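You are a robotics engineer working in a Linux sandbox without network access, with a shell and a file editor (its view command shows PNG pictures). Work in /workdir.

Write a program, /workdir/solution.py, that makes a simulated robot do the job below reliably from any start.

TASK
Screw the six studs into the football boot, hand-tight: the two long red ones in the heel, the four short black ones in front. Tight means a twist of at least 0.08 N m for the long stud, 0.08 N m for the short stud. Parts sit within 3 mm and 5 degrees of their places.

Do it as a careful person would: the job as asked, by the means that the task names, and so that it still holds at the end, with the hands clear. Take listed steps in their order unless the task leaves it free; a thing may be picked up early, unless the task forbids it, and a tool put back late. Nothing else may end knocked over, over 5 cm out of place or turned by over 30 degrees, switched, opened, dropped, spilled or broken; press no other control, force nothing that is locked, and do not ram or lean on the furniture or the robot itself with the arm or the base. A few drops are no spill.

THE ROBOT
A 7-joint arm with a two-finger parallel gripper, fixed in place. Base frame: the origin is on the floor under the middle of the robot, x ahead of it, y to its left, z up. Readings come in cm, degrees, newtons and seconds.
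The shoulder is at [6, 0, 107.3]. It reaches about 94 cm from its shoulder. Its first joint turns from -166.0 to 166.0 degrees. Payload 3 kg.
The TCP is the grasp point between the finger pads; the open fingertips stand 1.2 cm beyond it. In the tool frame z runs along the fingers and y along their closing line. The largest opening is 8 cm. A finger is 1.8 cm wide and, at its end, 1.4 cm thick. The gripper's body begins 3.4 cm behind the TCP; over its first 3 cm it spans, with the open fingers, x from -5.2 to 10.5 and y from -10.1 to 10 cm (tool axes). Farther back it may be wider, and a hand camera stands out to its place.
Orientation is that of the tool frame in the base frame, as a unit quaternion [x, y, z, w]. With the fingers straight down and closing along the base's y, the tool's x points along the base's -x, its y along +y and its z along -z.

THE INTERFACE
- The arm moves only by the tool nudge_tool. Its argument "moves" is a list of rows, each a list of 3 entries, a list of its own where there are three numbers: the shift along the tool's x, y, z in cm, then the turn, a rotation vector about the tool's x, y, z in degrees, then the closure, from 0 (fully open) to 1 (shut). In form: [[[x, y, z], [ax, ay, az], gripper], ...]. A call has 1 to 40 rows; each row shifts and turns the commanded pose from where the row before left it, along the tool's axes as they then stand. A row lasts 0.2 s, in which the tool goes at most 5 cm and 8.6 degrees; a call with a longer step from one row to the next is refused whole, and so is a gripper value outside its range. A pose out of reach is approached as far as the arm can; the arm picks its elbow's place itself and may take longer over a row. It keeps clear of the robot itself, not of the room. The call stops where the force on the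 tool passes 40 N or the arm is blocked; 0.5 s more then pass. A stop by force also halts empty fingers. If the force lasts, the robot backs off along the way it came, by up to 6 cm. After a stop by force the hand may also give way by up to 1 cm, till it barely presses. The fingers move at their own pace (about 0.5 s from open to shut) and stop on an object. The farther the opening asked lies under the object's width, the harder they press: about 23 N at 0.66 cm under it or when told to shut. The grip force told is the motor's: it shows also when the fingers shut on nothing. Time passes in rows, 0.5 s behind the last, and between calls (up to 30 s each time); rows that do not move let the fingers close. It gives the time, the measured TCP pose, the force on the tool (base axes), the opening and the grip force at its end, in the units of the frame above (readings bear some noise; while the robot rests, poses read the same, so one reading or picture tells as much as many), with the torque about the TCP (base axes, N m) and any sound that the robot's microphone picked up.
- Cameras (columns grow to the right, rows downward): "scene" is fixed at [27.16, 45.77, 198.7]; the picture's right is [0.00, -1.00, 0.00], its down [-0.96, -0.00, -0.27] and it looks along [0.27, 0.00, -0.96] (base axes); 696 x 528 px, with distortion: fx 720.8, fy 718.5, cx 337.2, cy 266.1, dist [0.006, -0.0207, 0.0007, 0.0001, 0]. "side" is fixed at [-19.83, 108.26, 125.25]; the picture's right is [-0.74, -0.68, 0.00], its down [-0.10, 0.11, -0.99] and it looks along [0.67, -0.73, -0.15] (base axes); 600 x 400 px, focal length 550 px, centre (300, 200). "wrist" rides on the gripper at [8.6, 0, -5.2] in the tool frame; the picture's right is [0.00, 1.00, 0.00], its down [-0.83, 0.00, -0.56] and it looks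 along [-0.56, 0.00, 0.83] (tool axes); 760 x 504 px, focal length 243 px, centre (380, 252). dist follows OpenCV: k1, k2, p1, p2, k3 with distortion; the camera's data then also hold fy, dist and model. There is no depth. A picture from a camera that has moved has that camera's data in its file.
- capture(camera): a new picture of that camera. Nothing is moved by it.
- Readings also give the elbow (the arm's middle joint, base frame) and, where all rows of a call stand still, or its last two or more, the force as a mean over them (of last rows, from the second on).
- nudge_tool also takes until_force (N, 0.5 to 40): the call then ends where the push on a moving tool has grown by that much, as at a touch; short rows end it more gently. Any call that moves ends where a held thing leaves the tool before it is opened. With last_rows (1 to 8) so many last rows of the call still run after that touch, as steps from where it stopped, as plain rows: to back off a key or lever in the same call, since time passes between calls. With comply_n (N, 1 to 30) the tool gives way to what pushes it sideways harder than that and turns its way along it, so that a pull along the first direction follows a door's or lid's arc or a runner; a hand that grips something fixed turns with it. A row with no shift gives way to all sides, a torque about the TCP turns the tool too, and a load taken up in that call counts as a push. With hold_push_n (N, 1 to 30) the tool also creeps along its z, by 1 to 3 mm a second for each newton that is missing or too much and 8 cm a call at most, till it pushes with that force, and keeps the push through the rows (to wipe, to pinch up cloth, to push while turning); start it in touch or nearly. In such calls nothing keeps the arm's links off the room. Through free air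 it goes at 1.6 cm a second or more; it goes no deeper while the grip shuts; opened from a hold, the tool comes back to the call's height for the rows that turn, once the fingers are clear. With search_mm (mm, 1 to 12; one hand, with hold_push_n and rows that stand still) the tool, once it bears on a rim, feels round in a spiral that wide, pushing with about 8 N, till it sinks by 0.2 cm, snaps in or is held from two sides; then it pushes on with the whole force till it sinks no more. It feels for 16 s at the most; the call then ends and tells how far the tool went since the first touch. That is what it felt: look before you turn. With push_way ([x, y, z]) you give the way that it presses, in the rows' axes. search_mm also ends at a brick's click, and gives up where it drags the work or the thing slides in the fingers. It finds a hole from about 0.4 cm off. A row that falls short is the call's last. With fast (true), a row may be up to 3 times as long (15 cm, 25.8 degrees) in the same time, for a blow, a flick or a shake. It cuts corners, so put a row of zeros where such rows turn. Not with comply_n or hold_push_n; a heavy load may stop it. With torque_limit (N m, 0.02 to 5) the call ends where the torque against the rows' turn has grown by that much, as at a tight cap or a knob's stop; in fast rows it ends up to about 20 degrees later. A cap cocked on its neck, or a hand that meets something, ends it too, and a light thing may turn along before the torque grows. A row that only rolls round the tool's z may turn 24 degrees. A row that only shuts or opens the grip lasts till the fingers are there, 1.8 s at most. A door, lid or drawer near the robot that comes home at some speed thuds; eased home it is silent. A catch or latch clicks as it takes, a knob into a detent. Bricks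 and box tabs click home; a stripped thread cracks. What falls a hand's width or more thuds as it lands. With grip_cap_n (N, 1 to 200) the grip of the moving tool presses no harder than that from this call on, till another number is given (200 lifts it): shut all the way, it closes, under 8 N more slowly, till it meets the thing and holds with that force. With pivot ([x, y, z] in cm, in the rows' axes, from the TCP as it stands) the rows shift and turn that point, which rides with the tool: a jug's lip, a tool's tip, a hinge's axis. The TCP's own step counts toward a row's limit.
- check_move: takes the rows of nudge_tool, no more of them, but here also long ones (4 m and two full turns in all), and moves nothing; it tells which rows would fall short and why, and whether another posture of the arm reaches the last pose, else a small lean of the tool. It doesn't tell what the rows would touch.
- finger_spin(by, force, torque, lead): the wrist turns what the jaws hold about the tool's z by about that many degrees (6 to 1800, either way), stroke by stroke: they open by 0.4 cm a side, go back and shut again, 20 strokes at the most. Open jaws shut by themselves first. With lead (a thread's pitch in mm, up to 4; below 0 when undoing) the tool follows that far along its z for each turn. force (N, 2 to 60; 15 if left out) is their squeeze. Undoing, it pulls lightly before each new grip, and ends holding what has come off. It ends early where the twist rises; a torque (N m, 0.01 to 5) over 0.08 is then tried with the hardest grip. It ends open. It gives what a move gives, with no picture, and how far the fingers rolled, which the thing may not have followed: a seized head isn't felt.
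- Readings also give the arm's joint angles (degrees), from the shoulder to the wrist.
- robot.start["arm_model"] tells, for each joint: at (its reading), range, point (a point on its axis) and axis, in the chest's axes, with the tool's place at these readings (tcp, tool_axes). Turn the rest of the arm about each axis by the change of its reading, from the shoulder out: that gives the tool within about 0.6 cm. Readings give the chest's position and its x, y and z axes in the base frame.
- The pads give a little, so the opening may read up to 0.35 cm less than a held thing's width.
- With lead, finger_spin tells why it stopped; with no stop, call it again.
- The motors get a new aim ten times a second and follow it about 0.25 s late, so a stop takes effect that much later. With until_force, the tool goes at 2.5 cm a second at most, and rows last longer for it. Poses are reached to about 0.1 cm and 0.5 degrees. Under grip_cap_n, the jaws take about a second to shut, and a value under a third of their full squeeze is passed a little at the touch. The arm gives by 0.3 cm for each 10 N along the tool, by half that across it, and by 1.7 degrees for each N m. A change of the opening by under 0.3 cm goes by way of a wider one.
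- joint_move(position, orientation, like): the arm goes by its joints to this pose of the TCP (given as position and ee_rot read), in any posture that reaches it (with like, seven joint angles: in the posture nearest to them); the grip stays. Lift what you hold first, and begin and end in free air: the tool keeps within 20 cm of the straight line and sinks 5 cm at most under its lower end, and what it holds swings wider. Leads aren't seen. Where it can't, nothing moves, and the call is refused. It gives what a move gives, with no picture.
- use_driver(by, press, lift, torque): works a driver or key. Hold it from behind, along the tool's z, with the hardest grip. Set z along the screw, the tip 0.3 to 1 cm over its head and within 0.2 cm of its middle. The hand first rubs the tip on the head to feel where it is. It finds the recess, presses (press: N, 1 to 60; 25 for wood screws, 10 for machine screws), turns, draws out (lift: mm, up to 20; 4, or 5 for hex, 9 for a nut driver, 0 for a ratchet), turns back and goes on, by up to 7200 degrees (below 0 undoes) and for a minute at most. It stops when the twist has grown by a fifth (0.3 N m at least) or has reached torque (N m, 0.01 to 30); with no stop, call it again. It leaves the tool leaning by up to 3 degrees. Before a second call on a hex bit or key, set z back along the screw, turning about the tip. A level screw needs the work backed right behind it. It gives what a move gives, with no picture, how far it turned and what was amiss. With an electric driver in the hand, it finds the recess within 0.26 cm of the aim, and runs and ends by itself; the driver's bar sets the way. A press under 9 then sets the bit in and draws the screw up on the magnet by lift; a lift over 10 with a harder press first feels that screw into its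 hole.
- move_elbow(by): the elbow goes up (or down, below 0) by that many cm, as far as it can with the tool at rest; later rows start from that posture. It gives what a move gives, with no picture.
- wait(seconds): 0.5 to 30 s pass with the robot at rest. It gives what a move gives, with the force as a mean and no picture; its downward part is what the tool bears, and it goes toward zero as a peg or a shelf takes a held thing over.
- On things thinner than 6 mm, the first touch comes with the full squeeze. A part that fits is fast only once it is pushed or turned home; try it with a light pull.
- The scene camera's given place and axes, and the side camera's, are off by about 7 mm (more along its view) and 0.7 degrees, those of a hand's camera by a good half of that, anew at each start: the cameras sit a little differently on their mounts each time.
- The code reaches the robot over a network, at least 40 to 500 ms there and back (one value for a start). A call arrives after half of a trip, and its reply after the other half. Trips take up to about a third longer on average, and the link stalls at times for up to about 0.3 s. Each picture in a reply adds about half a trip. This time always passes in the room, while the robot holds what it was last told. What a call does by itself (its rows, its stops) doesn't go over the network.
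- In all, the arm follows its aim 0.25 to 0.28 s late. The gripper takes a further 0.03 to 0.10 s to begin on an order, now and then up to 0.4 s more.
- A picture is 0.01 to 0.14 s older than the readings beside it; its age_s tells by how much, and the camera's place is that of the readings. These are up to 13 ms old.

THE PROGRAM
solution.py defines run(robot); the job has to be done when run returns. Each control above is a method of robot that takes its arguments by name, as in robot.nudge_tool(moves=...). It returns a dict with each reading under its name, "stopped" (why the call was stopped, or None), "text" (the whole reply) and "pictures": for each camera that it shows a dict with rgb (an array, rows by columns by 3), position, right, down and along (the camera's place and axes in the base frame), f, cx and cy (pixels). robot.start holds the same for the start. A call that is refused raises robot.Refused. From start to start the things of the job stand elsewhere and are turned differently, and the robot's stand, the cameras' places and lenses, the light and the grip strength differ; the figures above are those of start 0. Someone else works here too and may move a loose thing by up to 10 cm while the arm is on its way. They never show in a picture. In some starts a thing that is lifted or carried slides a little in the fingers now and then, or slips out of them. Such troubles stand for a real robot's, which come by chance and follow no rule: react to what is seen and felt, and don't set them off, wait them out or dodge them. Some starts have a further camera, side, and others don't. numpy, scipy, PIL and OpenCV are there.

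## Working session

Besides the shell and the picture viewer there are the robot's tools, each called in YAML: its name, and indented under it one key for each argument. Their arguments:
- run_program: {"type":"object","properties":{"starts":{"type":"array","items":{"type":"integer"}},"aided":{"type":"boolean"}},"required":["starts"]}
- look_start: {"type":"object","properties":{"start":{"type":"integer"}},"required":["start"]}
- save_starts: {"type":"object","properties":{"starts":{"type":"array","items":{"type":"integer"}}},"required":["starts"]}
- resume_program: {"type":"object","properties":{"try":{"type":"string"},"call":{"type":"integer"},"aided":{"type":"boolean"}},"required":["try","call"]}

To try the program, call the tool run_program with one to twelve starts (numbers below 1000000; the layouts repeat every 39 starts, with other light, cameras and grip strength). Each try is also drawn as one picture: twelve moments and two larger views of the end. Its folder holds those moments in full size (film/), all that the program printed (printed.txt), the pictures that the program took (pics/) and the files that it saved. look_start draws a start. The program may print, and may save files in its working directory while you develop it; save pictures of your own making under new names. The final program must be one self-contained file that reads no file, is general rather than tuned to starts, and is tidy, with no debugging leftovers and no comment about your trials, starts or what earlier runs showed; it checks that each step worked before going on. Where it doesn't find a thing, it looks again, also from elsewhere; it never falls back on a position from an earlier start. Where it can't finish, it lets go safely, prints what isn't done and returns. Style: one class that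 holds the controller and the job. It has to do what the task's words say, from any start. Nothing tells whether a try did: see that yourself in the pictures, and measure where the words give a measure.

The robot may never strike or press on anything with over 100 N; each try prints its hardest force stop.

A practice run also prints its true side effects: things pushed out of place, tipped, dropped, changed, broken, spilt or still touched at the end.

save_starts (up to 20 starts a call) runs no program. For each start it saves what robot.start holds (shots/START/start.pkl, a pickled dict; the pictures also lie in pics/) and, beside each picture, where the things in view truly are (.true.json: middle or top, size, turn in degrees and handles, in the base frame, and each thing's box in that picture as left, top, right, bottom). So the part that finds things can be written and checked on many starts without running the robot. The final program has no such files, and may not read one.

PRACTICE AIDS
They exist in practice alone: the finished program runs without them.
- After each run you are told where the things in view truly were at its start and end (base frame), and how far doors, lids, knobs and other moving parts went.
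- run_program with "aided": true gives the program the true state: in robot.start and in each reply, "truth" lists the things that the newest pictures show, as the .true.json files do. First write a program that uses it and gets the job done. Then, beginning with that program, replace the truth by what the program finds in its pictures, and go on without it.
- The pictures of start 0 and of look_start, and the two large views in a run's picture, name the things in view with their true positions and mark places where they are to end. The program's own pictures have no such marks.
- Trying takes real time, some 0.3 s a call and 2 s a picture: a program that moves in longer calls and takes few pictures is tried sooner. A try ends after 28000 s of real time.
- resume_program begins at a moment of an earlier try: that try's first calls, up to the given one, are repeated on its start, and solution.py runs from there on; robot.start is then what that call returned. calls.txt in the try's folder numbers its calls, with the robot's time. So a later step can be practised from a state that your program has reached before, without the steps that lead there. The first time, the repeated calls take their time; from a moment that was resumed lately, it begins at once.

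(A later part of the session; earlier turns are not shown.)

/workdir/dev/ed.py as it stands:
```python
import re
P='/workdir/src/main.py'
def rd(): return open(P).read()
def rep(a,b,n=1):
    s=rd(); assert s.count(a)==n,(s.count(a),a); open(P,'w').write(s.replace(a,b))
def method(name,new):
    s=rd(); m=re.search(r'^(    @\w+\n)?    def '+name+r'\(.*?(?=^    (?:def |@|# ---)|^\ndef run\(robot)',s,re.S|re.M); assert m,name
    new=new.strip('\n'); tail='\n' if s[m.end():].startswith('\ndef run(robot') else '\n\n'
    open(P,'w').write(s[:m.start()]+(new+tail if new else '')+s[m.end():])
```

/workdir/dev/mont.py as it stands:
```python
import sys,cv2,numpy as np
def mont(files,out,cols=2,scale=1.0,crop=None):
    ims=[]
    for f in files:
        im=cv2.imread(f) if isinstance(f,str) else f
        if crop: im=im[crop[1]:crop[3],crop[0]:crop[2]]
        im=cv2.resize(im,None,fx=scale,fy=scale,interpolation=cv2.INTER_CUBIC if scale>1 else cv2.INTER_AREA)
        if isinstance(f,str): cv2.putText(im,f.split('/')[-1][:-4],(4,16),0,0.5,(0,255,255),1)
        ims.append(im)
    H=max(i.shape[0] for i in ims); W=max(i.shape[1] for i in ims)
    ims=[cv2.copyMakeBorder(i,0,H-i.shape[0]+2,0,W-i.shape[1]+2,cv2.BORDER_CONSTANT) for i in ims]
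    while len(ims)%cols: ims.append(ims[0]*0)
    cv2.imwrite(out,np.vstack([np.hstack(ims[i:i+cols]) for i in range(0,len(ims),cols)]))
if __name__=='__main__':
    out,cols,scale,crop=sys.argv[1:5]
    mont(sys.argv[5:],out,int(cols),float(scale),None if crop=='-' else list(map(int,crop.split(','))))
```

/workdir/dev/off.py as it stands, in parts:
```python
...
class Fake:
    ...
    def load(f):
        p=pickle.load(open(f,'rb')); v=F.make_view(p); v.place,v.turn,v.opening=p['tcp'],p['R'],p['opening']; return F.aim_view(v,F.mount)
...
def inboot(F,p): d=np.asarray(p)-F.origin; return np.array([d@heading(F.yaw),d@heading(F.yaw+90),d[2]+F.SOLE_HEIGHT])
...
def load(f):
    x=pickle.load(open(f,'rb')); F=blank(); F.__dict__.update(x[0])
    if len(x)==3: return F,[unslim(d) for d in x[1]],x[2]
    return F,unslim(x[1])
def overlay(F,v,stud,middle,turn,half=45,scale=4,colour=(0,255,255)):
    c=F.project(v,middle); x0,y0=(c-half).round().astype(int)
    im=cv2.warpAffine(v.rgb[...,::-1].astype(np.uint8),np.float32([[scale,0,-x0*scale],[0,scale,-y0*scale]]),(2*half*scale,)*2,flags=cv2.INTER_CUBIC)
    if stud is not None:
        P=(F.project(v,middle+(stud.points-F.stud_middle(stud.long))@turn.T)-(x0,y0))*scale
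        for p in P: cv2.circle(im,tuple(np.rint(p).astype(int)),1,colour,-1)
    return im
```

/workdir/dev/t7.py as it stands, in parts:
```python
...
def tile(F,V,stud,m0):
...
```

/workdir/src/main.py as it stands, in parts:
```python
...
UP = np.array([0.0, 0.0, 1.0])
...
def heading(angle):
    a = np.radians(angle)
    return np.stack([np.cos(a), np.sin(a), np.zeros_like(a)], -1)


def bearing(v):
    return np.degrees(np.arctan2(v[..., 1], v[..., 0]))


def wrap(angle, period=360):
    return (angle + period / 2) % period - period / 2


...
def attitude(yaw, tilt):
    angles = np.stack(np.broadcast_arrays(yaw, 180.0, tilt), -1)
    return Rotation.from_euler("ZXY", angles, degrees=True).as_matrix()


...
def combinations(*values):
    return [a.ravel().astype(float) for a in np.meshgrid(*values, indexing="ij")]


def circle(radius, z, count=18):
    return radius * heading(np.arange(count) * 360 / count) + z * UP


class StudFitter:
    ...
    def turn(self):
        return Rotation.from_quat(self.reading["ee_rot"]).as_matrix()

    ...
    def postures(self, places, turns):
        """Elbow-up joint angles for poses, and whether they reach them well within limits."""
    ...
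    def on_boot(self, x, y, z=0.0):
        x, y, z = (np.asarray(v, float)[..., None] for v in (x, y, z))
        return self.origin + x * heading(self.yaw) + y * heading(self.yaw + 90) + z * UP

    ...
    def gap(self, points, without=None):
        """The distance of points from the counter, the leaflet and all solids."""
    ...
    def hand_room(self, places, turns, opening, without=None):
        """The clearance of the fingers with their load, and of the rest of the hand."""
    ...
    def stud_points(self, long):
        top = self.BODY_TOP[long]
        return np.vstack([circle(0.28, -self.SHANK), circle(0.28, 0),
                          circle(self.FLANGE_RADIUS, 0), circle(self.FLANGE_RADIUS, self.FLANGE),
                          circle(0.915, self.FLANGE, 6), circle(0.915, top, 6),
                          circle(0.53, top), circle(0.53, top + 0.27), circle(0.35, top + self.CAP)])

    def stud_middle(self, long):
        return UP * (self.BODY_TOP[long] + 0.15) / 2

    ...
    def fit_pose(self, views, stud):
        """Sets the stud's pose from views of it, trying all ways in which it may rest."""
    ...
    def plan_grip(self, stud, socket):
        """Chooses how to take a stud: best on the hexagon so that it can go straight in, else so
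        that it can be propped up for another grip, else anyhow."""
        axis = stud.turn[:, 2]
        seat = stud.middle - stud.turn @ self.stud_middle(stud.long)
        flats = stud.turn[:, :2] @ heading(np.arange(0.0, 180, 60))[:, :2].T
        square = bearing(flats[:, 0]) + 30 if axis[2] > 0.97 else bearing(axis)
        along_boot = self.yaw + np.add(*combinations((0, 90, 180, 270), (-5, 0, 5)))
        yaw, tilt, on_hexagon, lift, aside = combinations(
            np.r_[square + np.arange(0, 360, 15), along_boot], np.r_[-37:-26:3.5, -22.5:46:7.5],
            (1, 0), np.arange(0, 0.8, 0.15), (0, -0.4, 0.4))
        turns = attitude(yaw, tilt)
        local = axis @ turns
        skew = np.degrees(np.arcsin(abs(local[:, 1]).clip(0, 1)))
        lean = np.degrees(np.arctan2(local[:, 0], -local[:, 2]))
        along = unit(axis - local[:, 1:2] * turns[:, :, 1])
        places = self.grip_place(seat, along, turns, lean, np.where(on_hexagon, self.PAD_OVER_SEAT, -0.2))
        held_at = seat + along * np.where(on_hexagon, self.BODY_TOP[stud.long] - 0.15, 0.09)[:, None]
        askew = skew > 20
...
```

run_program:
  starts: [15,18,19,20,23,24,26,27,31,32,35,10]

```text
start 15: the program ran to its end; ended at 798 s after 413 calls; force stops 0; side effects: none; picture: runs/020_start15/film.png
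truly, at the start (base frame, cm): long stud middle [23.9, 46.2, 92.3], turned -50.0 degrees; long stud middle [36.7, 30.9, 92.3], turned -50.0 degrees; short stud middle [24.3, 62.7, 91.0], turned 53.0 degrees; short stud middle [27.1, 42.4, 92.0], turned -50.0 degrees; short stud middle [30.3, 38.6, 92.0], turned -50.0 degrees; short stud middle [33.5, 34.7, 92.0], turned -50.0 degrees; stud block middle [28.7, 40.5, 90.8], turned -50.0 degrees
truly, at the end (base frame, cm): long stud middle [30.9, 51.2, 101.5], turned -170.0 degrees; long stud middle [34.1, 54.4, 101.5], turned 132.0 degrees; short stud middle [43.3, 37.9, 101.2], turned -61.0 degrees; short stud middle [47.1, 41.7, 101.2], turned -178.0 degrees; short stud middle [43.3, 46.2, 101.2], turned 131.0 degrees; short stud middle [39.3, 42.1, 101.2], turned 121.0 degrees; stud block middle [28.7, 40.5, 90.8], turned -50.0 degrees; leaflet middle [34.7, 77.2, 103.3], turned -32.0 degrees; soap dispenser pump middle [70.5, 59.0, 105.8], slid to -0.0 (shut 0.0, open 1.3)
truly, parts that move: soap dispenser pump slides from 0 (shut) to 13 (open) mm: -0 at the start, -0 to -0 on the way, -0 at the end; right shoe cupboard door turns from 0 (shut) to 108 (open) degrees: 0 at the start, 0 to 0 on the way, 0 at the end
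done [0, 1, 2, 3, 4, 5] calls 413 clock 797.7

start 18: the program ran to its end; ended at 842 s after 446 calls; force stops 0; side effects: none; picture: runs/020_start18/film.png
truly, at the start (base frame, cm): long stud middle [20.7, 63.5, 92.3], turned -46.0 degrees; long stud middle [34.5, 49.0, 92.3], turned -46.0 degrees; short stud middle [17.2, 67.1, 92.0], turned -46.0 degrees; short stud middle [24.1, 59.9, 92.0], turned -46.0 degrees; short stud middle [27.6, 56.3, 92.0], turned -46.0 degrees; short stud middle [31.0, 52.6, 92.0], turned -46.0 degrees
truly, at the end (base frame, cm): long stud middle [27.1, 75.6, 101.5], turned 77.0 degrees; long stud middle [23.9, 72.4, 101.5], turned 151.0 degrees; short stud middle [36.2, 59.1, 101.2], turned -171.0 degrees; short stud middle [36.3, 67.4, 101.2], turned -180.0 degrees; short stud middle [32.2, 63.3, 101.2], turned 140.0 degrees; short stud middle [40.0, 62.9, 101.2], turned 130.0 degrees; stud block middle [25.9, 58.1, 90.8], turned -46.0 degrees; leaflet middle [33.5, 93.1, 103.3], turned -30.0 degrees; soap dispenser pump middle [63.5, 80.2, 105.8], slid to -0.0 (shut 0.0, open 1.3)
truly, parts that move: soap dispenser pump slides from 0 (shut) to 13 (open) mm: -0 at the start, -0 to -0 on the way, -0 at the end; right shoe cupboard door turns from 0 (shut) to 108 (open) degrees: 0 at the start, 0 to 0 on the way, 0 at the end
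done [0, 1, 2, 3, 4, 5] calls 446 clock 842.4

start 19: the program ran to its end; ended at 770 s after 382 calls; force stops 0; side effects: none; picture: runs/020_start19/film.png
truly, at the start (base frame, cm): long stud middle [17.2, 59.7, 92.3], turned -43.0 degrees; long stud middle [31.7, 45.9, 92.3], turned -43.0 degrees; short stud middle [7.9, 77.5, 91.0], turned -158.0 degrees; short stud middle [20.8, 56.2, 92.0], turned -43.0 degrees; short stud middle [24.4, 52.8, 92.0], turned -43.0 degrees; short stud middle [28.1, 49.4, 92.0], turned -43.0 degrees; stud block middle [22.6, 54.5, 90.8], turned -43.0 degrees
truly, at the end (base frame, cm): long stud middle [23.5, 72.1, 101.5], turned 140.0 degrees; long stud middle [20.3, 68.9, 101.5], turned 152.0 degrees; short stud middle [36.5, 59.4, 101.2], turned 51.0 degrees; short stud middle [28.6, 59.7, 101.2], turned -157.0 degrees; short stud middle [32.7, 63.8, 101.2], turned -160.0 degrees; short stud middle [32.7, 55.6, 101.2], turned 143.0 degrees; stud block middle [22.6, 54.5, 90.8], turned -43.0 degrees; leaflet middle [27.4, 92.7, 103.3], turned -51.0 degrees; soap dispenser pump middle [59.9, 76.7, 105.8], slid to -0.0 (shut 0.0, open 1.3)
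truly, parts that move: soap dispenser pump slides from 0 (shut) to 13 (open) mm: -0 at the start, -0 to -0 on the way, -0 at the end; right shoe cupboard door turns from 0 (shut) to 108 (open) degrees: 0 at the start, 0 to 0 on the way, 0 at the end
done [0, 1, 2, 3, 4, 5] calls 382 clock 769.5

start 20: the program ran to its end; ended at 897 s after 454 calls; force stops 0; side effects: none; picture: runs/020_start20/film.png
truly, at the start (base frame, cm): long stud middle [44.2, 37.0, 91.2], turned 166.0 degrees; long stud middle [74.7, 34.0, 92.3], turned -1.0 degrees; short stud middle [41.2, 44.6, 91.0], turned 133.0 degrees; short stud middle [59.7, 34.3, 92.0], turned -1.0 degrees; short stud middle [64.7, 34.2, 92.0], turned -1.0 degrees; short stud middle [69.7, 34.1, 92.0], turned -1.0 degrees
truly, at the end (base frame, cm): long stud middle [50.7, 43.1, 101.5], turned -10.0 degrees; long stud middle [50.7, 47.6, 101.5], turned 121.0 degrees; short stud middle [68.8, 47.8, 101.2], turned -9.0 degrees; short stud middle [68.8, 42.4, 101.2], turned 143.0 degrees; short stud middle [63.0, 48.3, 101.2], turned 72.0 degrees; short stud middle [63.0, 42.5, 101.2], turned 109.0 degrees; stud block middle [62.2, 34.2, 90.8], turned -1.0 degrees; leaflet middle [41.8, 69.4, 103.3], turned -6.0 degrees; soap dispenser pump middle [73.2, 76.6, 105.8], slid to -0.0 (shut 0.0, open 1.3)
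truly, parts that move: soap dispenser pump slides from 0 (shut) to 13 (open) mm: -0 at the start, -0 to -0 on the way, -0 at the end; right shoe cupboard door turns from 0 (shut) to 108 (open) degrees: 0 at the start, 0 to 0 on the way, 0 at the end
done [0, 1, 2, 3, 4, 5] calls 454 clock 896.8

start 23: the program ran to its end; ended at 1039 s after 579 calls; force stops 0; side effects: none; picture: runs/020_start23/film.png
truly, at the start (base frame, cm): long stud middle [61.2, 31.2, 92.3], turned -91.0 degrees; long stud middle [61.0, 11.2, 92.3], turned -91.0 degrees; short stud middle [62.4, 46.6, 91.0], turned 163.0 degrees; short stud middle [61.1, 26.2, 92.0], turned -91.0 degrees; short stud middle [61.1, 21.2, 92.0], turned -91.0 degrees; short stud middle [61.0, 16.2, 92.0], turned -91.0 degrees; stud block middle [61.1, 23.7, 90.8], turned -91.0 degrees
truly, at the end (base frame, cm): long stud middle [72.6, 34.3, 101.5], turned -54.0 degrees; long stud middle [68.1, 34.3, 101.5], turned 100.0 degrees; short stud middle [67.4, 16.2, 101.2], turned 20.0 degrees; short stud middle [72.8, 16.2, 101.2], turned -117.0 degrees; short stud middle [67.5, 22.0, 101.2], turned -85.0 degrees; short stud middle [73.3, 22.0, 101.2], turned -70.0 degrees; stud block middle [58.4, 23.5, 90.8], turned -84.0 degrees; leaflet middle [89.8, 41.6, 103.3], turned -74.0 degrees; soap dispenser pump middle [101.6, 11.9, 105.8], slid to -0.0 (shut 0.0, open 1.3)
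truly, parts that move: soap dispenser pump slides from 0 (shut) to 13 (open) mm: -0 at the start, -0 to -0 on the way, -0 at the end; right shoe cupboard door turns from 0 (shut) to 108 (open) degrees: 0 at the start, 0 to 0 on the way, 0 at the end
done [0, 1, 2, 3, 4, 5] calls 579 clock 1039.2

start 24: the program ran to its end; ended at 991 s after 456 calls; force stops 0; side effects: none; picture: runs/020_start24/film.png
truly, at the start (base frame, cm): long stud middle [45.1, 43.5, 92.3], turned 0.0 degrees; long stud middle [65.1, 43.5, 92.3], turned 0.0 degrees; short stud middle [31.8, 56.5, 91.0], turned -148.0 degrees; short stud middle [50.1, 43.5, 92.0], turned 0.0 degrees; short stud middle [55.1, 43.5, 92.0], turned 0.0 degrees; short stud middle [60.1, 43.5, 92.0], turned 0.0 degrees; blue cleaning cloth middle [-14.2, 73.1, 90.1]
truly, at the end (base frame, cm): long stud middle [40.7, 57.6, 101.5], turned 5.0 degrees; long stud middle [40.7, 53.1, 101.5], turned 114.0 degrees; short stud middle [58.8, 57.8, 101.2], turned 10.0 degrees; short stud middle [53.0, 52.5, 101.2], turned 132.0 degrees; short stud middle [53.0, 58.3, 101.2], turned 165.0 degrees; short stud middle [58.8, 52.4, 101.2], turned 109.0 degrees; stud block middle [52.6, 43.5, 90.8], turned 0.0 degrees; leaflet middle [27.9, 79.1, 103.3], turned 10.0 degrees; soap dispenser pump middle [63.2, 86.6, 105.8], slid to -0.0 (shut 0.0, open 1.3)
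truly, parts that move: soap dispenser pump slides from 0 (shut) to 13 (open) mm: -0 at the start, -0 to -0 on the way, -0 at the end; right shoe cupboard door turns from 0 (shut) to 108 (open) degrees: 0 at the start, 0 to 0 on the way, 0 at the end
done [0, 1, 2, 3, 4, 5] calls 456 clock 990.7

start 26: the program ran to its end; ended at 726 s after 419 calls; force stops 0; side effects: none; picture: runs/020_start26/film.png
truly, at the start (base frame, cm): long stud middle [58.1, 39.7, 92.3], turned -104.0 degrees; long stud middle [55.6, 13.1, 91.2], turned 114.0 degrees; short stud middle [59.3, 44.6, 92.0], turned -104.0 degrees; short stud middle [56.9, 34.9, 92.0], turned -104.0 degrees; short stud middle [55.7, 30.0, 92.0], turned -104.0 degrees; short stud middle [54.4, 25.2, 92.0], turned -104.0 degrees; stud block middle [56.3, 32.5, 90.8], turned -104.0 degrees
truly, at the end (base frame, cm): long stud middle [63.1, 29.3, 101.5], turned 27.0 degrees; long stud middle [67.6, 29.3, 101.5], turned -20.0 degrees; short stud middle [67.8, 11.2, 101.2], turned -40.0 degrees; short stud middle [62.4, 11.2, 101.2], turned 124.0 degrees; short stud middle [68.3, 17.0, 101.2], turned 150.0 degrees; short stud middle [62.5, 17.0, 101.2], turned 90.0 degrees; stud block middle [56.3, 32.5, 90.8], turned -104.0 degrees; leaflet middle [85.1, 44.2, 103.3], turned -82.0 degrees; soap dispenser pump middle [96.6, 6.9, 105.8], slid to -0.0 (shut 0.0, open 1.3)
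truly, parts that move: soap dispenser pump slides from 0 (shut) to 13 (open) mm: -0 at the start, -0 to -0 on the way, -0 at the end; right shoe cupboard door turns from 0 (shut) to 108 (open) degrees: 0 at the start, 0 to 0 on the way, 0 at the end
done [0, 1, 2, 3, 4, 5] calls 419 clock 726.3

start 27: the program ran to its end; ended at 956 s after 474 calls; force stops 0; side effects: none; picture: runs/020_start27/film.png
truly, at the start (base frame, cm): long stud middle [17.0, 60.2, 92.3], turned 0.0 degrees; long stud middle [42.4, 60.4, 91.2], turned -88.0 degrees; short stud middle [6.3, 68.6, 91.0], turned -122.0 degrees; short stud middle [22.0, 60.3, 92.0], turned 0.0 degrees; short stud middle [27.0, 60.3, 92.0], turned 0.0 degrees; short stud middle [32.0, 60.3, 92.0], turned 0.0 degrees
truly, at the end (base frame, cm): long stud middle [15.7, 72.6, 101.5], turned -151.0 degrees; long stud middle [15.7, 68.1, 101.5], turned -54.0 degrees; short stud middle [33.8, 72.8, 101.2], turned 28.0 degrees; short stud middle [28.0, 67.5, 101.2], turned -160.0 degrees; short stud middle [28.0, 73.3, 101.2], turned 38.0 degrees; short stud middle [33.8, 67.4, 101.2], turned 78.0 degrees; stud block middle [24.6, 60.3, 90.8], turned 0.0 degrees; leaflet middle [11.2, 88.6, 103.3], turned -4.0 degrees; soap dispenser pump middle [38.2, 101.6, 105.8], slid to -0.0 (shut 0.0, open 1.3)
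truly, parts that move: soap dispenser pump slides from 0 (shut) to 13 (open) mm: -0 at the start, -0 to -0 on the way, -0 at the end; left shoe cupboard door turns from 0 (shut) to 108 (open) degrees: 0 at the start, 0 to 0 on the way, 0 at the end; right shoe cupboard door turns from 0 (shut) to 108 (open) degrees: 0 at the start, 0 to 0 on the way, 0 at the end
done [0, 1, 2, 3, 4, 5] calls 474 clock 955.7

start 31: the program ran to its end; ended at 845 s after 386 calls; force stops 0; side effects: none; picture: runs/020_start31/film.png
truly, at the start (base frame, cm): long stud middle [55.3, 33.7, 92.3], turned -44.0 degrees; long stud middle [69.7, 19.8, 92.3], turned -44.0 degrees; short stud middle [54.5, 53.7, 91.0], turned 82.0 degrees; short stud middle [58.9, 30.2, 92.0], turned -44.0 degrees; short stud middle [62.5, 26.7, 92.0], turned -44.0 degrees; short stud middle [66.1, 23.2, 92.0], turned -44.0 degrees
truly, at the end (base frame, cm): long stud middle [62.4, 47.4, 101.5], turned 170.0 degrees; long stud middle [59.2, 44.2, 101.5], turned 94.0 degrees; short stud middle [67.5, 35.0, 101.2], turned -131.0 degrees; short stud middle [71.6, 39.1, 101.2], turned 161.0 degrees; short stud middle [71.6, 30.8, 101.2], turned 100.0 degrees; short stud middle [75.4, 34.6, 101.2], turned 102.0 degrees; stud block middle [60.7, 28.5, 90.8], turned -44.0 degrees; leaflet middle [76.0, 67.6, 103.3], turned -39.0 degrees; soap dispenser pump middle [98.8, 51.9, 105.8], slid to -0.0 (shut 0.0, open 1.3)
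truly, parts that move: soap dispenser pump slides from 0 (shut) to 13 (open) mm: -0 at the start, -0 to -0 on the way, -0 at the end; right shoe cupboard door turns from 0 (shut) to 108 (open) degrees: 0 at the start, 0 to 0 on the way, 0 at the end
done [0, 1, 2, 3, 4, 5] calls 386 clock 844.9

start 32: the program ran to its end; ended at 949 s after 501 calls; force stops 0; side effects: none; picture: runs/020_start32/film.png
truly, at the start (base frame, cm): long stud middle [19.6, 58.4, 92.3], turned -43.0 degrees; long stud middle [35.3, 38.9, 91.2], turned -159.0 degrees; short stud middle [9.7, 68.7, 91.0], turned -93.0 degrees; short stud middle [23.2, 55.0, 92.0], turned -43.0 degrees; short stud middle [26.9, 51.5, 92.0], turned -43.0 degrees; short stud middle [30.5, 48.1, 92.0], turned -43.0 degrees; stud block middle [25.1, 53.3, 90.8], turned -43.0 degrees
truly, at the end (base frame, cm): long stud middle [27.1, 68.6, 101.5], turned 155.0 degrees; long stud middle [23.9, 65.4, 101.5], turned 52.0 degrees; short stud middle [40.0, 55.9, 101.2], turned 5.0 degrees; short stud middle [32.2, 56.2, 101.2], turned -171.0 degrees; short stud middle [36.3, 60.3, 101.2], turned 120.0 degrees; short stud middle [36.2, 52.1, 101.2], turned 171.0 degrees; stud block middle [25.2, 53.1, 90.8], turned -43.0 degrees; leaflet middle [35.8, 89.0, 103.3], turned -43.0 degrees; soap dispenser pump middle [63.5, 73.2, 105.8], slid to -0.0 (shut 0.0, open 1.3)
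truly, parts that move: soap dispenser pump slides from 0 (shut) to 13 (open) mm: -0 at the start, -0 to -0 on the way, -0 at the end; right shoe cupboard door turns from 0 (shut) to 108 (open) degrees: 0 at the start, 0 to 0 on the way, 0 at the end; left shoe cupboard door turns from 0 (shut) to 108 (open) degrees: 0 at the start, 0 to 0 on the way, 0 at the end
done [0, 1, 2, 3, 4, 5] calls 501 clock 948.5

start 35: the program ran to its end; ended at 768 s after 392 calls; force stops 0; side effects: none; picture: runs/020_start35/film.png
truly, at the start (base frame, cm): long stud middle [16.0, 53.3, 92.3], turned -45.0 degrees; long stud middle [30.0, 39.1, 92.3], turned -45.0 degrees; short stud middle [10.9, 76.7, 91.0], turned 27.0 degrees; short stud middle [19.5, 49.8, 92.0], turned -45.0 degrees; short stud middle [23.0, 46.2, 92.0], turned -45.0 degrees; short stud middle [26.5, 42.6, 92.0], turned -45.0 degrees; stud block middle [21.2, 48.0, 90.8], turned -45.0 degrees
truly, at the end (base frame, cm): long stud middle [23.5, 65.0, 101.5], turned -158.0 degrees; long stud middle [20.3, 61.8, 101.5], turned 151.0 degrees; short stud middle [36.5, 52.3, 101.2], turned -110.0 degrees; short stud middle [28.7, 52.7, 101.2], turned 130.0 degrees; short stud middle [32.7, 48.5, 101.2], turned 128.0 degrees; short stud middle [32.8, 56.8, 101.2], turned 130.0 degrees; stud block middle [21.2, 48.0, 90.8], turned -45.0 degrees; leaflet middle [32.2, 84.4, 103.3], turned -32.0 degrees; soap dispenser pump middle [59.9, 69.6, 105.8], slid to -0.0 (shut 0.0, open 1.3)
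truly, parts that move: soap dispenser pump slides from 0 (shut) to 13 (open) mm: -0 at the start, -0 to -0 on the way, -0 at the end; right shoe cupboard door turns from 0 (shut) to 108 (open) degrees: 0 at the start, 0 to 0 on the way, 0 at the end
done [0, 1, 2, 3, 4, 5] calls 392 clock 767.8

start 10: the program ran to its end; ended at 1023 s after 558 calls; force stops 0; side effects: none; picture: runs/020_start10/film.png
truly, at the start (base frame, cm): long stud middle [6.0, 72.3, 92.3], turned -51.0 degrees; long stud middle [18.6, 56.8, 92.3], turned -51.0 degrees; short stud middle [-1.6, 81.1, 91.0], turned 153.0 degrees; short stud middle [9.1, 68.4, 92.0], turned -51.0 degrees; short stud middle [12.3, 64.6, 92.0], turned -51.0 degrees; short stud middle [15.4, 60.7, 92.0], turned -51.0 degrees
truly, at the end (base frame, cm): long stud middle [16.8, 72.4, 101.5], turned -164.0 degrees; long stud middle [20.0, 75.6, 101.5], turned 150.0 degrees; short stud middle [33.6, 54.4, 91.0], turned -11.0 degrees; short stud middle [25.1, 63.3, 101.2], turned -175.0 degrees; short stud middle [29.1, 59.1, 101.2], turned -177.0 degrees; short stud middle [29.2, 67.4, 101.2], turned 154.0 degrees; stud block middle [10.7, 66.4, 90.8], turned -51.0 degrees; leaflet middle [29.4, 96.2, 103.3], turned -41.0 degrees; soap dispenser pump middle [56.4, 80.2, 105.8], slid to -0.0 (shut 0.0, open 1.3)
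truly, parts that move: soap dispenser pump slides from 0 (shut) to 13 (open) mm: -0 at the start, -0 to -0 on the way, -0 at the end; right shoe cupboard door turns from 0 (shut) to 108 (open) degrees: 0 at the start, 0 to 0 on the way, 0 at the end; left shoe cupboard door turns from 0 (shut) to 108 (open) degrees: 0 at the start, 0 to 0 on the way, 0 at the end
done [0, 1, 2, 3, 4] calls 558 clock 1023.1
```

```bash
cd /workdir; cat dev/ev.sh; dev/ev.sh runs/020* | cut -c1-220 | head -60; grep -nE "^At the|^The |^Not|survey|widen|plan_grip|fit_pose" runs/020_start10/log.txt | cut -c1-210 | sed -E 's/ rack .*//' | tail -40
```

```text
#!/bin/bash
# events of a run
for d in "$@"; do echo "== $d"; grep -E '^(DROP|< widen|At |Stopped|Not done|Trace|[A-Za-z]*Error|A view|> set_down)|SOUND|REFUSED' $d/log.txt | cut -c1-170 | uniq -c; done
== runs/020_start10
      1    #1 joint_move REFUSED it found no way there; nothing moved
      1    #3 joint_move REFUSED it found no way there; nothing moved
      1 > set_down [] #370
      1 > set_down [] #389
      1 At the far toe socket: the stud slipped out of the fingers
      1 > set_down [] #412
      1 At the far toe socket: the stud slipped out of the fingers
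      1 < widen_trench False  cpu0.0
      1 At the far toe socket: there is no room to take the stud
      1 < widen_trench False  cpu0.1
      1 At the far toe socket: there is no room to take the stud
      1 < widen_trench False  cpu0.1
      1 At the far toe socket: there is no room to take the stud
      1 < widen_trench False  cpu0.0
      1 At the far toe socket: there is no room to take the stud
      1 < widen_trench False  cpu0.0
      1 At the far toe socket: there is no room to take the stud
      1 < widen_trench False  cpu0.1
      1 At the far toe socket: there is no room to take the stud
      1 Not done: far toe.
== runs/020_start15
== runs/020_start18
      1    #1 joint_move REFUSED it found no way there; nothing moved
== runs/020_start19
== runs/020_start20
      1 At the far middle socket: the stud is not where it was
      2 At the far toe socket: no stud of that kind is in sight
== runs/020_start23
      1 At the near toe socket: the stud slipped out of the fingers
      1 At the near toe socket: something is in the fingers' way
      1 At the far toe socket: something is in the fingers' way
      1 < widen_trench True  cpu0.2
      1 At the far toe socket: the rack had to be shifted to make room
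      1 < widen_trench True  cpu0.1
      1 At the far toe socket: the rack had to be shifted to make room
      1 < widen_trench False  cpu0.0
      1 > set_down [] #502
== runs/020_start24
== runs/020_start26
== runs/020_start27
      1 At the near heel socket: the stud is not where it was
      1 > set_down [] #47
== runs/020_start31
== runs/020_start32
      1 At the near heel socket: the stud is not where it was
      1 > set_down [] #50
      1 > set_down [] #70
== runs/020_start35
445:< fit_pose None <S [42.46, 57.16, 90.77] tilt152 az20 hex-10> cpu1.2
447:< plan_grip {'cost': '15.74', 'place': '[42.69, 57.24, 91.49]', 'turn': 'y20 l-7', 'opening': '3.1', 'direct': 'False', 'askew': 'False'}  cpu1.2
461:At the far toe socket: the stud slipped out of the fingers
471:< survey None [<S [31.25, 51.19, 90.86] s0.94>]
477:< fit_pose None <S [31.19, 51.23, 90.82] tilt101 az-41 hex-8> cpu1.4
479:< plan_grip {'cost': '9.99', 'place': '[31.49, 50.97, 91.54]', 'turn': 'y-41 l-22', 'opening': '3.1', 'direct': 'False', 'askew': 'False'}  cpu0.6
500:< fit_pose None <S [31.88, 43.64, 90.98] tilt33 az1 hex-0> cpu2.0
502:< plan_grip {'cost': '2.71', 'place': '[32.44, 43.65, 91.86]', 'turn': 'y-179 l30', 'opening': '3.1', 'direct': 'True', 'askew': 'False'}  cpu1.1
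516:At the far toe socket: the stud slipped out of the fingers
529:< survey None [<S [33.64, 54.44, 91.36] s0.99>]
536:< fit_pose None <S [33.81, 54.4, 90.77] tilt173 az50 hex13> cpu1.6
538:< plan_grip {'cost': 'inf'}  cpu3.2
539:< widen_trench False  cpu0.0
542:At the far toe socket: there is no room to take the stud
556:< survey None [<S [33.64, 54.44, 91.36] s0.99>]
562:< fit_pose None <S [33.78, 54.4, 90.78] tilt172 az60 hex19> cpu1.3
564:< plan_grip {'cost': 'inf'}  cpu3.6
565:< widen_trench False  cpu0.1
568:At the far toe socket: there is no room to take the stud
578:< survey None [<S [33.64, 54.44, 91.36] s0.99>]
584:< fit_pose None <S [33.76, 54.41, 90.73] tilt175 az52 hex18> cpu2.2
586:< plan_grip {'cost': 'inf'}  cpu4.7
587:< widen_trench False  cpu0.1
590:At the far toe socket: there is no room to take the stud
601:< survey None [<S [33.5, 54.58, 91.36] s0.99>]
607:< fit_pose None <S [33.79, 54.39, 90.74] tilt175 az39 hex18> cpu1.3
609:< plan_grip {'cost': 'inf'}  cpu3.4
610:< widen_trench False  cpu0.0
613:At the far toe socket: there is no room to take the stud
627:< survey None [<S [33.64, 54.44, 91.36] s0.99>]
635:< fit_pose None <S [33.77, 54.39, 90.75] tilt174 az63 hex18> cpu1.8
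637:< plan_grip {'cost': 'inf'}  cpu4.1
638:< widen_trench False  cpu0.0
641:At the far toe socket: there is no room to take the stud
655:< survey None [<S [33.64, 54.44, 91.36] s0.99>]
662:< fit_pose None <S [33.81, 54.39, 90.8] tilt173 az53 hex17> cpu1.1
664:< plan_grip {'cost': 'inf'}  cpu4.7
665:< widen_trench False  cpu0.1
668:At the far toe socket: there is no room to take the stud
675:Not done: far toe.
```

```bash
cd /workdir; python3 - <<'E'
import sys; sys.path.insert(0,'dev')
from off import *
f=sorted(glob.glob('runs/020_start10/x*_fit_pose.pkl'))[-1]; print(f)
F,V,(s,)=load(f); F.fit_pose(V,s)
print(inboot(F,s.middle), inboot(F,F.rack[0]), F.rack[1]-F.yaw, F.yaw, inboot(F,F.arm.points[0]))
ims=[overlay(F,w,s,s.middle,s.turn,half=100,scale=2) for w in V]
g=sorted(glob.glob('runs/020_start10/x*_survey.pkl'))[-1]
F3,V3,_=load(g)
ims.append(overlay(F3,V3[0],None,s.middle,s.turn,half=100,scale=2))
cv2.imwrite('tmp/a.png',np.hstack(ims))
E
grep -B3 -E "^At the.*slipped out" runs/020_start10/log.txt runs/020_start23/log.txt | grep -E "   #" | cut -c1-170
```

```text
runs/020_start10/x0554_fit_pose.pkl
runs/020_start10/log.txt-   #390 t695 nudge r18  p[34.68, 46.4, 93.5] y-60 l24.4 F[0.4, -0.2, -0.2] M0.03 o0.0 q3 -2 q7 -43 stopped in row 18: the held thing left the too
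runs/020_start10/log.txt-   #432 t778 nudge r38  p[34.0, 54.29, 104.64] y-27 l-8.9 F[-0.7, 0.2, -0.7] M0.0 o0.0 q3 21 q7 -90 stopped in row 25: the held thing left the to
runs/020_start23/log.txt-   #309 t547 nudge r30  p[62.76, 23.93, 107.57] y-43 l41.7 F[0.3, 0.9, -0.1] M-0.01 o0.03 q3 -12 q7 -73 stopped in row 7: the held thing left theTraceback (most recent call last):
  File "<stdin>", line 4, in <module>
  File "/workdir/dev/off.py", line 22, in load
    x=pickle.load(open(f,'rb')); F=blank(); F.__dict__.update(x[0])
AttributeError: Can't get attribute 'Refused' on <module '__main__' from '<stdin>'>
```

View /workdir/tmp/a.png

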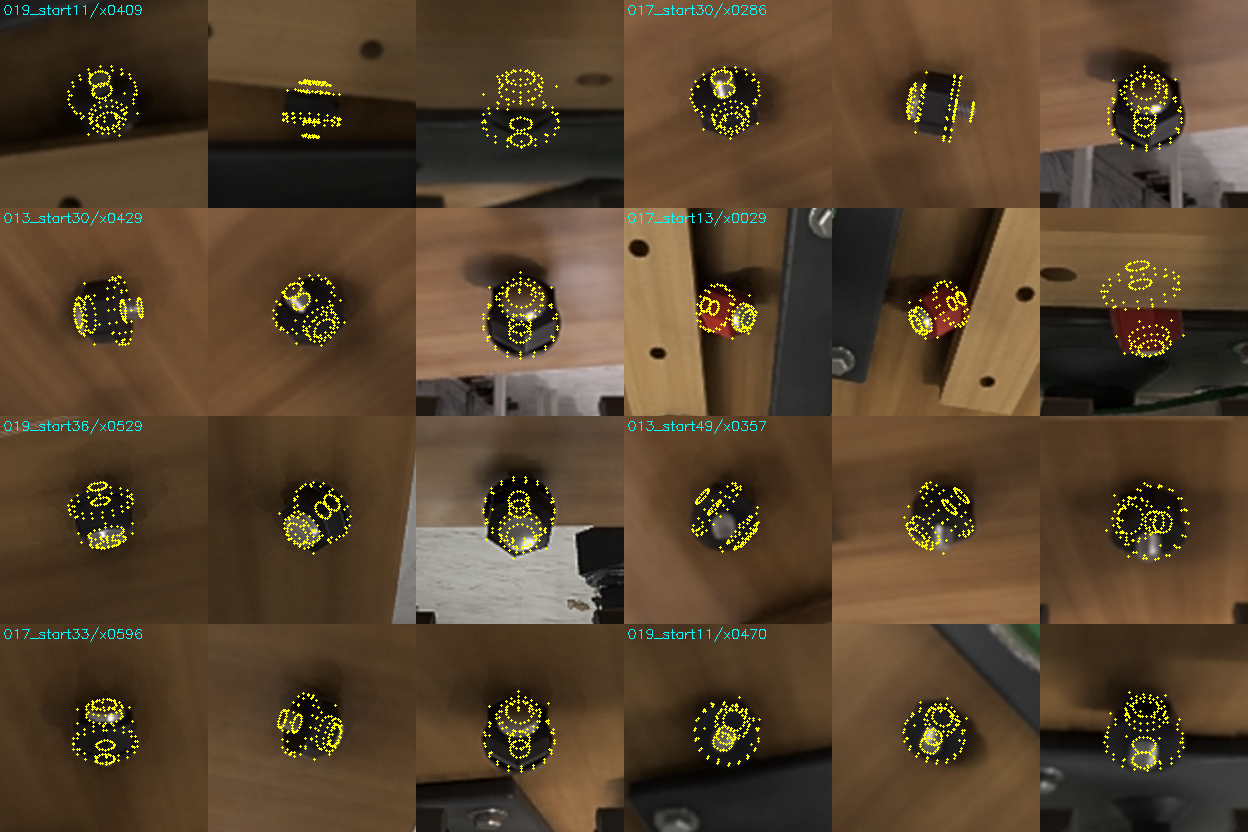

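```bash
cd /workdir; cat >> dev/off.py <<'E'
import __main__
__main__.Refused=Fake.Refused
E
python3 - <<'E'
import sys; sys.path.insert(0,'dev')
from off import *
f=sorted(glob.glob('runs/020_start10/x*_fit_pose.pkl'))[-1]; print(f)
F,V,(s,)=load(f); F.fit_pose(V,s)
print(inboot(F,s.middle), inboot(F,F.rack[0]), F.rack[1]-F.yaw, F.yaw, inboot(F,F.arm.points[0]))
ims=[overlay(F,w,s,s.middle,s.turn,half=100,scale=2) for w in V]
g=sorted(glob.glob('runs/020_start10/x*_survey.pkl'))[-1]
F3,V3,_=load(g)
ims.append(overlay(F3,V3[0],None,s.middle,s.turn,half=100,scale=2))
cv2.imwrite('tmp/a.png',np.hstack(ims))
E
```

```text
runs/020_start10/x0554_fit_pose.pkl
[24.75816438 -3.12405889  0.84120909] [-9.71991595e-16 -1.08000000e+01  1.60000000e+00] -6.0 -44.89719687122775 [ 43.45179118 -61.27110836  17.34405164]
```

View /workdir/tmp/a.png

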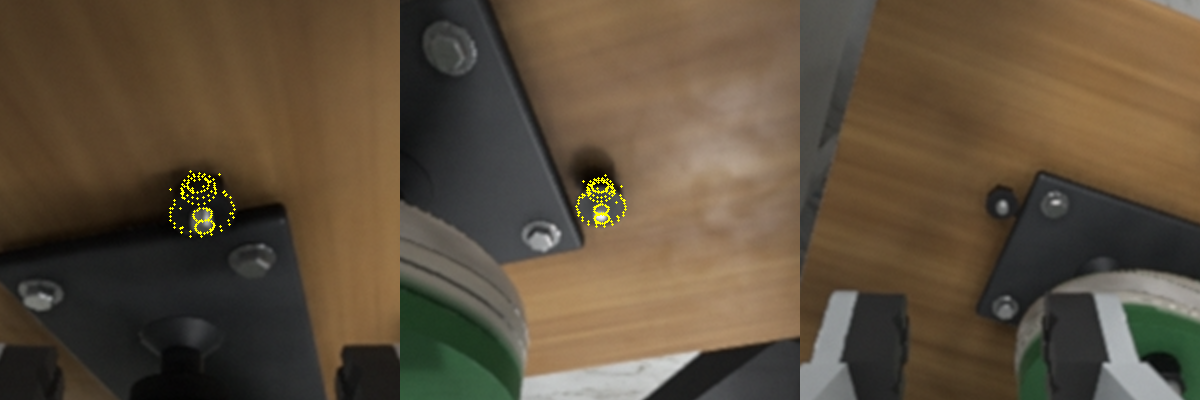

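```bash
cd /workdir; cat dev/t18.py; python3 - <<'E'
import sys,re; sys.path.insert(0,'dev')
from off import *
for d in sorted(glob.glob('runs/0[12]*')):
    try: L=open(d+'/log.txt').read().split('\n')
    except: continue
    g=sorted(glob.glob(d+'/x*_survey.pkl'))
    if not g or not any('slipped out' in l or 'DROP' in l for l in L): continue
    try: F=load(g[0])[0]
    except Exception as e: continue
    out=[];arm=None
    for l in L:
        if l.startswith('At the') and ('slipped out' in l or 'on purpose' in l): arm='nat' if 'slipped' in l else 'inj'
        if arm and l.startswith('< fit_pose'):
            m=re.search(r'<(.) \[(.*?)\] tilt(\d+)',l); p=inboot(F,eval(m[2])); out.append(f"{arm} {m[1]}({p[0]:.1f},{p[1]:.1f},{p[2]:.1f})t{m[3]}"); arm=None
        if arm and 'no stud of that kind' in l: out.append(arm+' LOST'); arm=None
    print(d[5:],'; '.join(out))
E
```

```text
from off import *
from multiprocessing import Pool
def job(a):
    s,seed=a; rng=np.random.default_rng(seed)
    f=sorted(glob.glob(f'/workdir/runs/017_start{s}/x*_fit_pose.pkl'))[-1]
    F,V,_=load(f); F.studs=[]; F.failed_grips=[]; F.held=None; F.standing={k:None for k in range(5)}
    while True:
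        x,y=rng.uniform(-9,29),rng.uniform(-9,10) if rng.random()<.6 else rng.uniform(-8.5,-6)
        p=F.on_boot(x,y,0.95-F.SOLE_HEIGHT)
        if F.gap(p)>0.9 : break
    st=Record(long=False,points=F.stud_points(False),middle=p,turn=Rotation.from_euler('ZY',(rng.uniform(0,360),rng.choice([100,100,34])),degrees=True).as_matrix())
    F.studs=[st]; out=[]
    for shift in (0,2.0):
        F.rack=(F.rack[0]-shift*heading(F.yaw+90),*F.rack[1:])
        try: out.append(round(F.plan_grip(st,5).cost,1)); break
        except RuntimeError: out.append(None)
    return s,x,y,out
if __name__=='__main__':
    R=Pool(2).map(job,[(s,i*100+s) for s in (36,13,30,3,17,33) for i in range(30)])
    pickle.dump(R,open('/workdir/tmp/mc.pkl','wb'))
    im=np.full((420,800,3),255,np.uint8); P=lambda x,y:(int((x+12)*18),int((12-y)*18))
    cv2.rectangle(im,P(-4.45,-5.45),P(23.35,5.25),(0,0,0),1)
    for s,x,y,o in R: cv2.circle(im,P(x,y),4,(0,160,0) if o[0] else (0,180,255) if o[1] else (0,0,255),-1)
    cv2.imwrite('/workdir/tmp/a.png',im)
    for s in (36,13,30,3,17,33): print(s,[sum(1 for r in R if r[0]==s and c(r[3])) for c in (lambda o:o[0],lambda o:not o[0] and o[1],lambda o:not o[-1])])
012_start1 nat S(8.9,-11.9,2.1)t0
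013_start30 
013_start49 nat S(-22.4,0.1,0.9)t32
017_start36 nat S(20.3,-9.8,2.2)t0
019_start11 inj L(6.9,-3.2,12.1)t0; inj S(-6.9,-8.8,2.1)t0; inj S(25.5,0.7,0.7)t155
019_start14 inj S(13.3,-4.0,11.8)t33; inj S(-11.5,2.6,0.8)t101
019_start36 inj L(21.5,13.0,0.9)t97; inj S(15.3,-9.7,2.2)t0; inj S(-7.5,9.0,0.8)t151
019_start4 inj S(11.4,-4.0,11.9)t0; inj S(-18.2,-1.9,1.0)t36
019_start5 inj L(17.5,-6.4,1.4)t92; inj LOST
019_start7 nat L(24.8,-4.8,0.9)t96; inj S(12.0,-3.2,11.9)t0; inj S(14.1,-10.5,2.2)t0; inj S(15.5,0.4,11.8)t32
019_start8 nat L(-2.9,1.3,11.7)t103; nat L(-15.6,-4.0,0.8)t99; nat L(-21.1,-8.3,1.2)t35; nat S(12.5,-9.1,2.1)t0; inj S(15.9,-6.2,1.6)t61
019_start9 inj L(9.1,-3.6,12.1)t0; inj S(-9.8,-5.6,1.1)t0; inj LOST
020_start10 nat S(25.1,-7.2,0.9)t101; nat S(24.7,-3.1,0.8)t173
020_start23 nat S(14.4,-6.4,1.7)t106
```

```bash
cd /workdir; python3 - <<'E'
import sys; sys.path.insert(0,'/workdir/dev')
from ed import *
rep("(1, 0), np.arange(0, 0.8, 0.15), (0, -0.4, 0.4))","(1, 0), np.arange(0, 1.3, 0.15), (0, -0.4, 0.4))")
E
cat > dev/t18.py <<'E'
from off import *
from multiprocessing import Pool
S=(15,18,20,23,27,31,10,24)
def job(a):
    s,seed=a; rng=np.random.default_rng(seed)
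    f=sorted(glob.glob(f'/workdir/runs/020_start{s}/x*_fit_pose.pkl'))[-1]
    F,V,_=load(f); F.studs=[]; F.failed_grips=[]; F.held=None; F.standing={k:None for k in range(5)}
    tilt=rng.choice([100,100,34.5,152,178])
    st=Record(long=False,points=F.stud_points(False),turn=Rotation.from_euler('ZY',(rng.uniform(0,360),tilt),degrees=True).as_matrix())
    P=(st.points-F.stud_middle(False))@st.turn.T; h=-P[:,2].min()
    while True:
        x,y=rng.uniform(-12,32),rng.uniform(-14,12)
        p=F.on_boot(x,y,h-F.SOLE_HEIGHT)
        if F.gap(p+P+0.05*UP).min()>0.0 and F.gap(p+3.5*UP)<3.4: break
    st.middle=p; F.studs=[st]; out=[]; t=time.time()
    for shift in (0,2.0):
        F.rack=(F.rack[0]-shift*heading(F.yaw+90),*F.rack[1:])
        c=F.plan_grip(st,5).cost; out.append(c if np.isfinite(c) else None)
        if out[-1]: break
    return s,x,y,out,tilt,time.time()-t
if __name__=='__main__':
    R=Pool(2).map(job,[(s,i*100+s) for s in S for i in range(25)])
    pickle.dump(R,open('/workdir/tmp/mc.pkl','wb'))
    im=np.full((520,860,3),255,np.uint8); P=lambda x,y:(int((x+14)*18),int((13-y)*18))
    cv2.rectangle(im,P(-4.45,-5.45),P(23.35,5.25),(0,0,0),1)
    for s,x,y,o,t,_ in R:
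        cv2.circle(im,P(x,y),4,(0,160,0) if o[0] else (0,180,255) if o[1] else (0,0,255),-1)
        if not o[0]: cv2.putText(im,f'{s}/{t:.0f}',P(x+.3,y),0,0.35,(0,0,0),1)
    cv2.imwrite('/workdir/tmp/a.png',im)
    for s in S: print(s,[sum(1 for r in R if r[0]==s and c(r[3])) for c in (lambda o:o[0],lambda o:not o[0] and o[1],lambda o:not o[-1])])
    print(max(r[-1] for r in R))
E
cd dev; OMP_NUM_THREADS=1 python3 t18.py
```

```text
15 [19, 0, 6]
18 [12, 0, 13]
20 [13, 0, 12]
23 [15, 0, 10]
27 [11, 0, 14]
31 [17, 0, 8]
10 [18, 0, 7]
24 [12, 0, 13]
21.876553297042847
```

View /workdir/tmp/a.png

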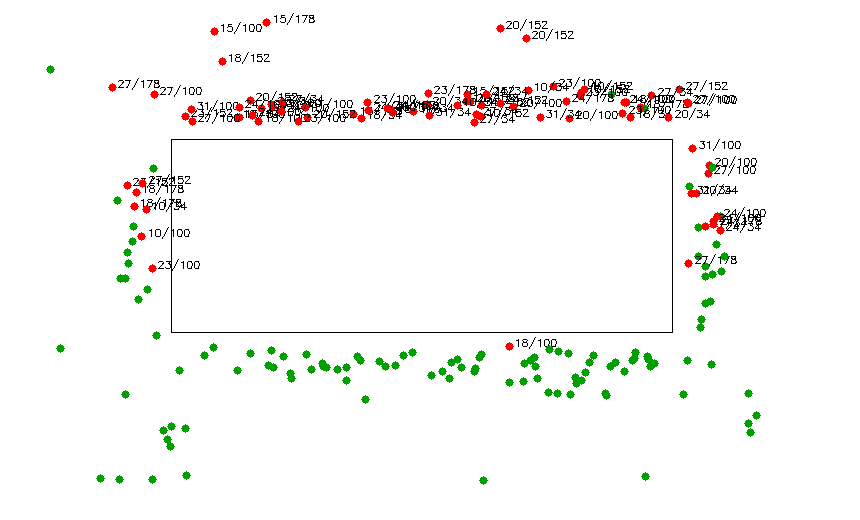

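```bash
cd /workdir; cat > dev/t24.py <<'E'
from off import *
R=pickle.load(open('/workdir/tmp/mc.pkl','rb'))
for s,x,y,o,tilt,_ in sorted(R,key=lambda r:r[0]):
    if o[0] or y>5: continue
    f=sorted(glob.glob(f'/workdir/runs/020_start{s}/x*_fit_pose.pkl'))[-1]
    F,V,_=load(f); F.studs=[]; F.failed_grips=[]; F.held=None; F.standing={k:None for k in range(5)}
    p=F.on_boot(x,y,1.35-F.SOLE_HEIGHT)
    yaw,t=combinations(np.arange(0,360,7.5),np.arange(-45,61,3.0)); T=attitude(yaw,t); P=np.tile(p,(len(T),1))+0.3*UP
    def n():
        fi,re=F.hand_room(P,T,2.55); ok=(re>-0.35); j,r=F.postures(P,T); 
        return int((fi>0).sum()),int(ok.sum()),int((ok&(fi>0)).sum()),int((ok&(fi>0)&r).sum())
    a=n(); c=F.card; F.card=(F.on_boot(100,50),c[1]); b=n()
    print(s,round(x,1),round(y,1),tilt,'card',inboot(F,c[0])[:2].round(1),round(float(wrap(bearing(c[1])-F.yaw-90))),'sh',inboot(F,F.arm.points[0])[:2].round(),a,b)
E
cd dev; python3 t24.py
```

```text
10 -5.9 1.4 34.5 card [96.3 19.5] 3 sh [ 43. -61.] (59, 41, 5, 0) (59, 44, 5, 0)
10 -6.1 -0.1 100.0 card [96.3 19.5] 3 sh [ 43. -61.] (146, 49, 15, 0) (146, 49, 15, 0)
18 -6.4 2.3 178.0 card [92.3 35.7] 15 sh [ 38. -66.] (255, 3, 0, 0) (255, 78, 28, 0)
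18 -6.5 1.5 178.0 card [92.3 35.7] 15 sh [ 38. -66.] (294, 10, 0, 0) (294, 72, 33, 0)
18 14.3 -6.2 100.0 card [92.3 35.7] 15 sh [ 38. -66.] (0, 0, 0, 0) (0, 0, 0, 0)
20 24.7 2.2 34.5 card [13.2 12.4] -6 sh [-45. -45.] (54, 48, 8, 0) (54, 48, 8, 0)
20 25.4 3.8 100.0 card [13.2 12.4] -6 sh [-45. -45.] (453, 98, 59, 0) (453, 98, 59, 0)
23 -6.9 2.7 152.0 card [91.4 38.3] 16 sh [ 35. -64.] (531, 1, 0, 0) (531, 106, 66, 0)
23 -5.5 -1.9 100.0 card [91.4 38.3] 16 sh [ 35. -64.] (0, 39, 0, 0) (0, 40, 0, 0)
24 25.7 0.5 178.0 card [94.4 34. ] 10 sh [-35. -55.] (370, 81, 48, 0) (370, 81, 48, 0)
24 25.9 1.0 100.0 card [94.4 34. ] 10 sh [-35. -55.] (487, 91, 66, 0) (487, 91, 66, 0)
24 26.0 0.2 34.5 card [94.4 34. ] 10 sh [-35. -55.] (548, 94, 73, 0) (548, 94, 73, 0)
24 25.6 0.7 100.0 card [94.4 34. ] 10 sh [-35. -55.] (365, 79, 48, 0) (365, 79, 48, 0)
27 25.3 3.4 100.0 card [20.8  6.7] -5 sh [-10. -70.] (332, 48, 39, 0) (332, 90, 40, 0)
27 24.3 -1.6 178.0 card [20.8  6.7] -5 sh [-10. -70.] (0, 29, 0, 0) (0, 29, 0, 0)
27 25.2 0.4 34.5 card [20.8  6.7] -5 sh [-10. -70.] (215, 44, 25, 0) (215, 57, 25, 0)
27 -6.1 2.8 152.0 card [20.8  6.7] -5 sh [-10. -70.] (120, 3, 0, 0) (120, 65, 12, 11)
31 24.5 4.8 100.0 card [95.8 27.3] 6 sh [ -7. -71.] (254, 76, 32, 0) (254, 76, 32, 0)
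31 24.4 2.2 34.5 card [95.8 27.3] 6 sh [ -7. -71.] (2, 40, 0, 0) (2, 40, 0, 0)
```

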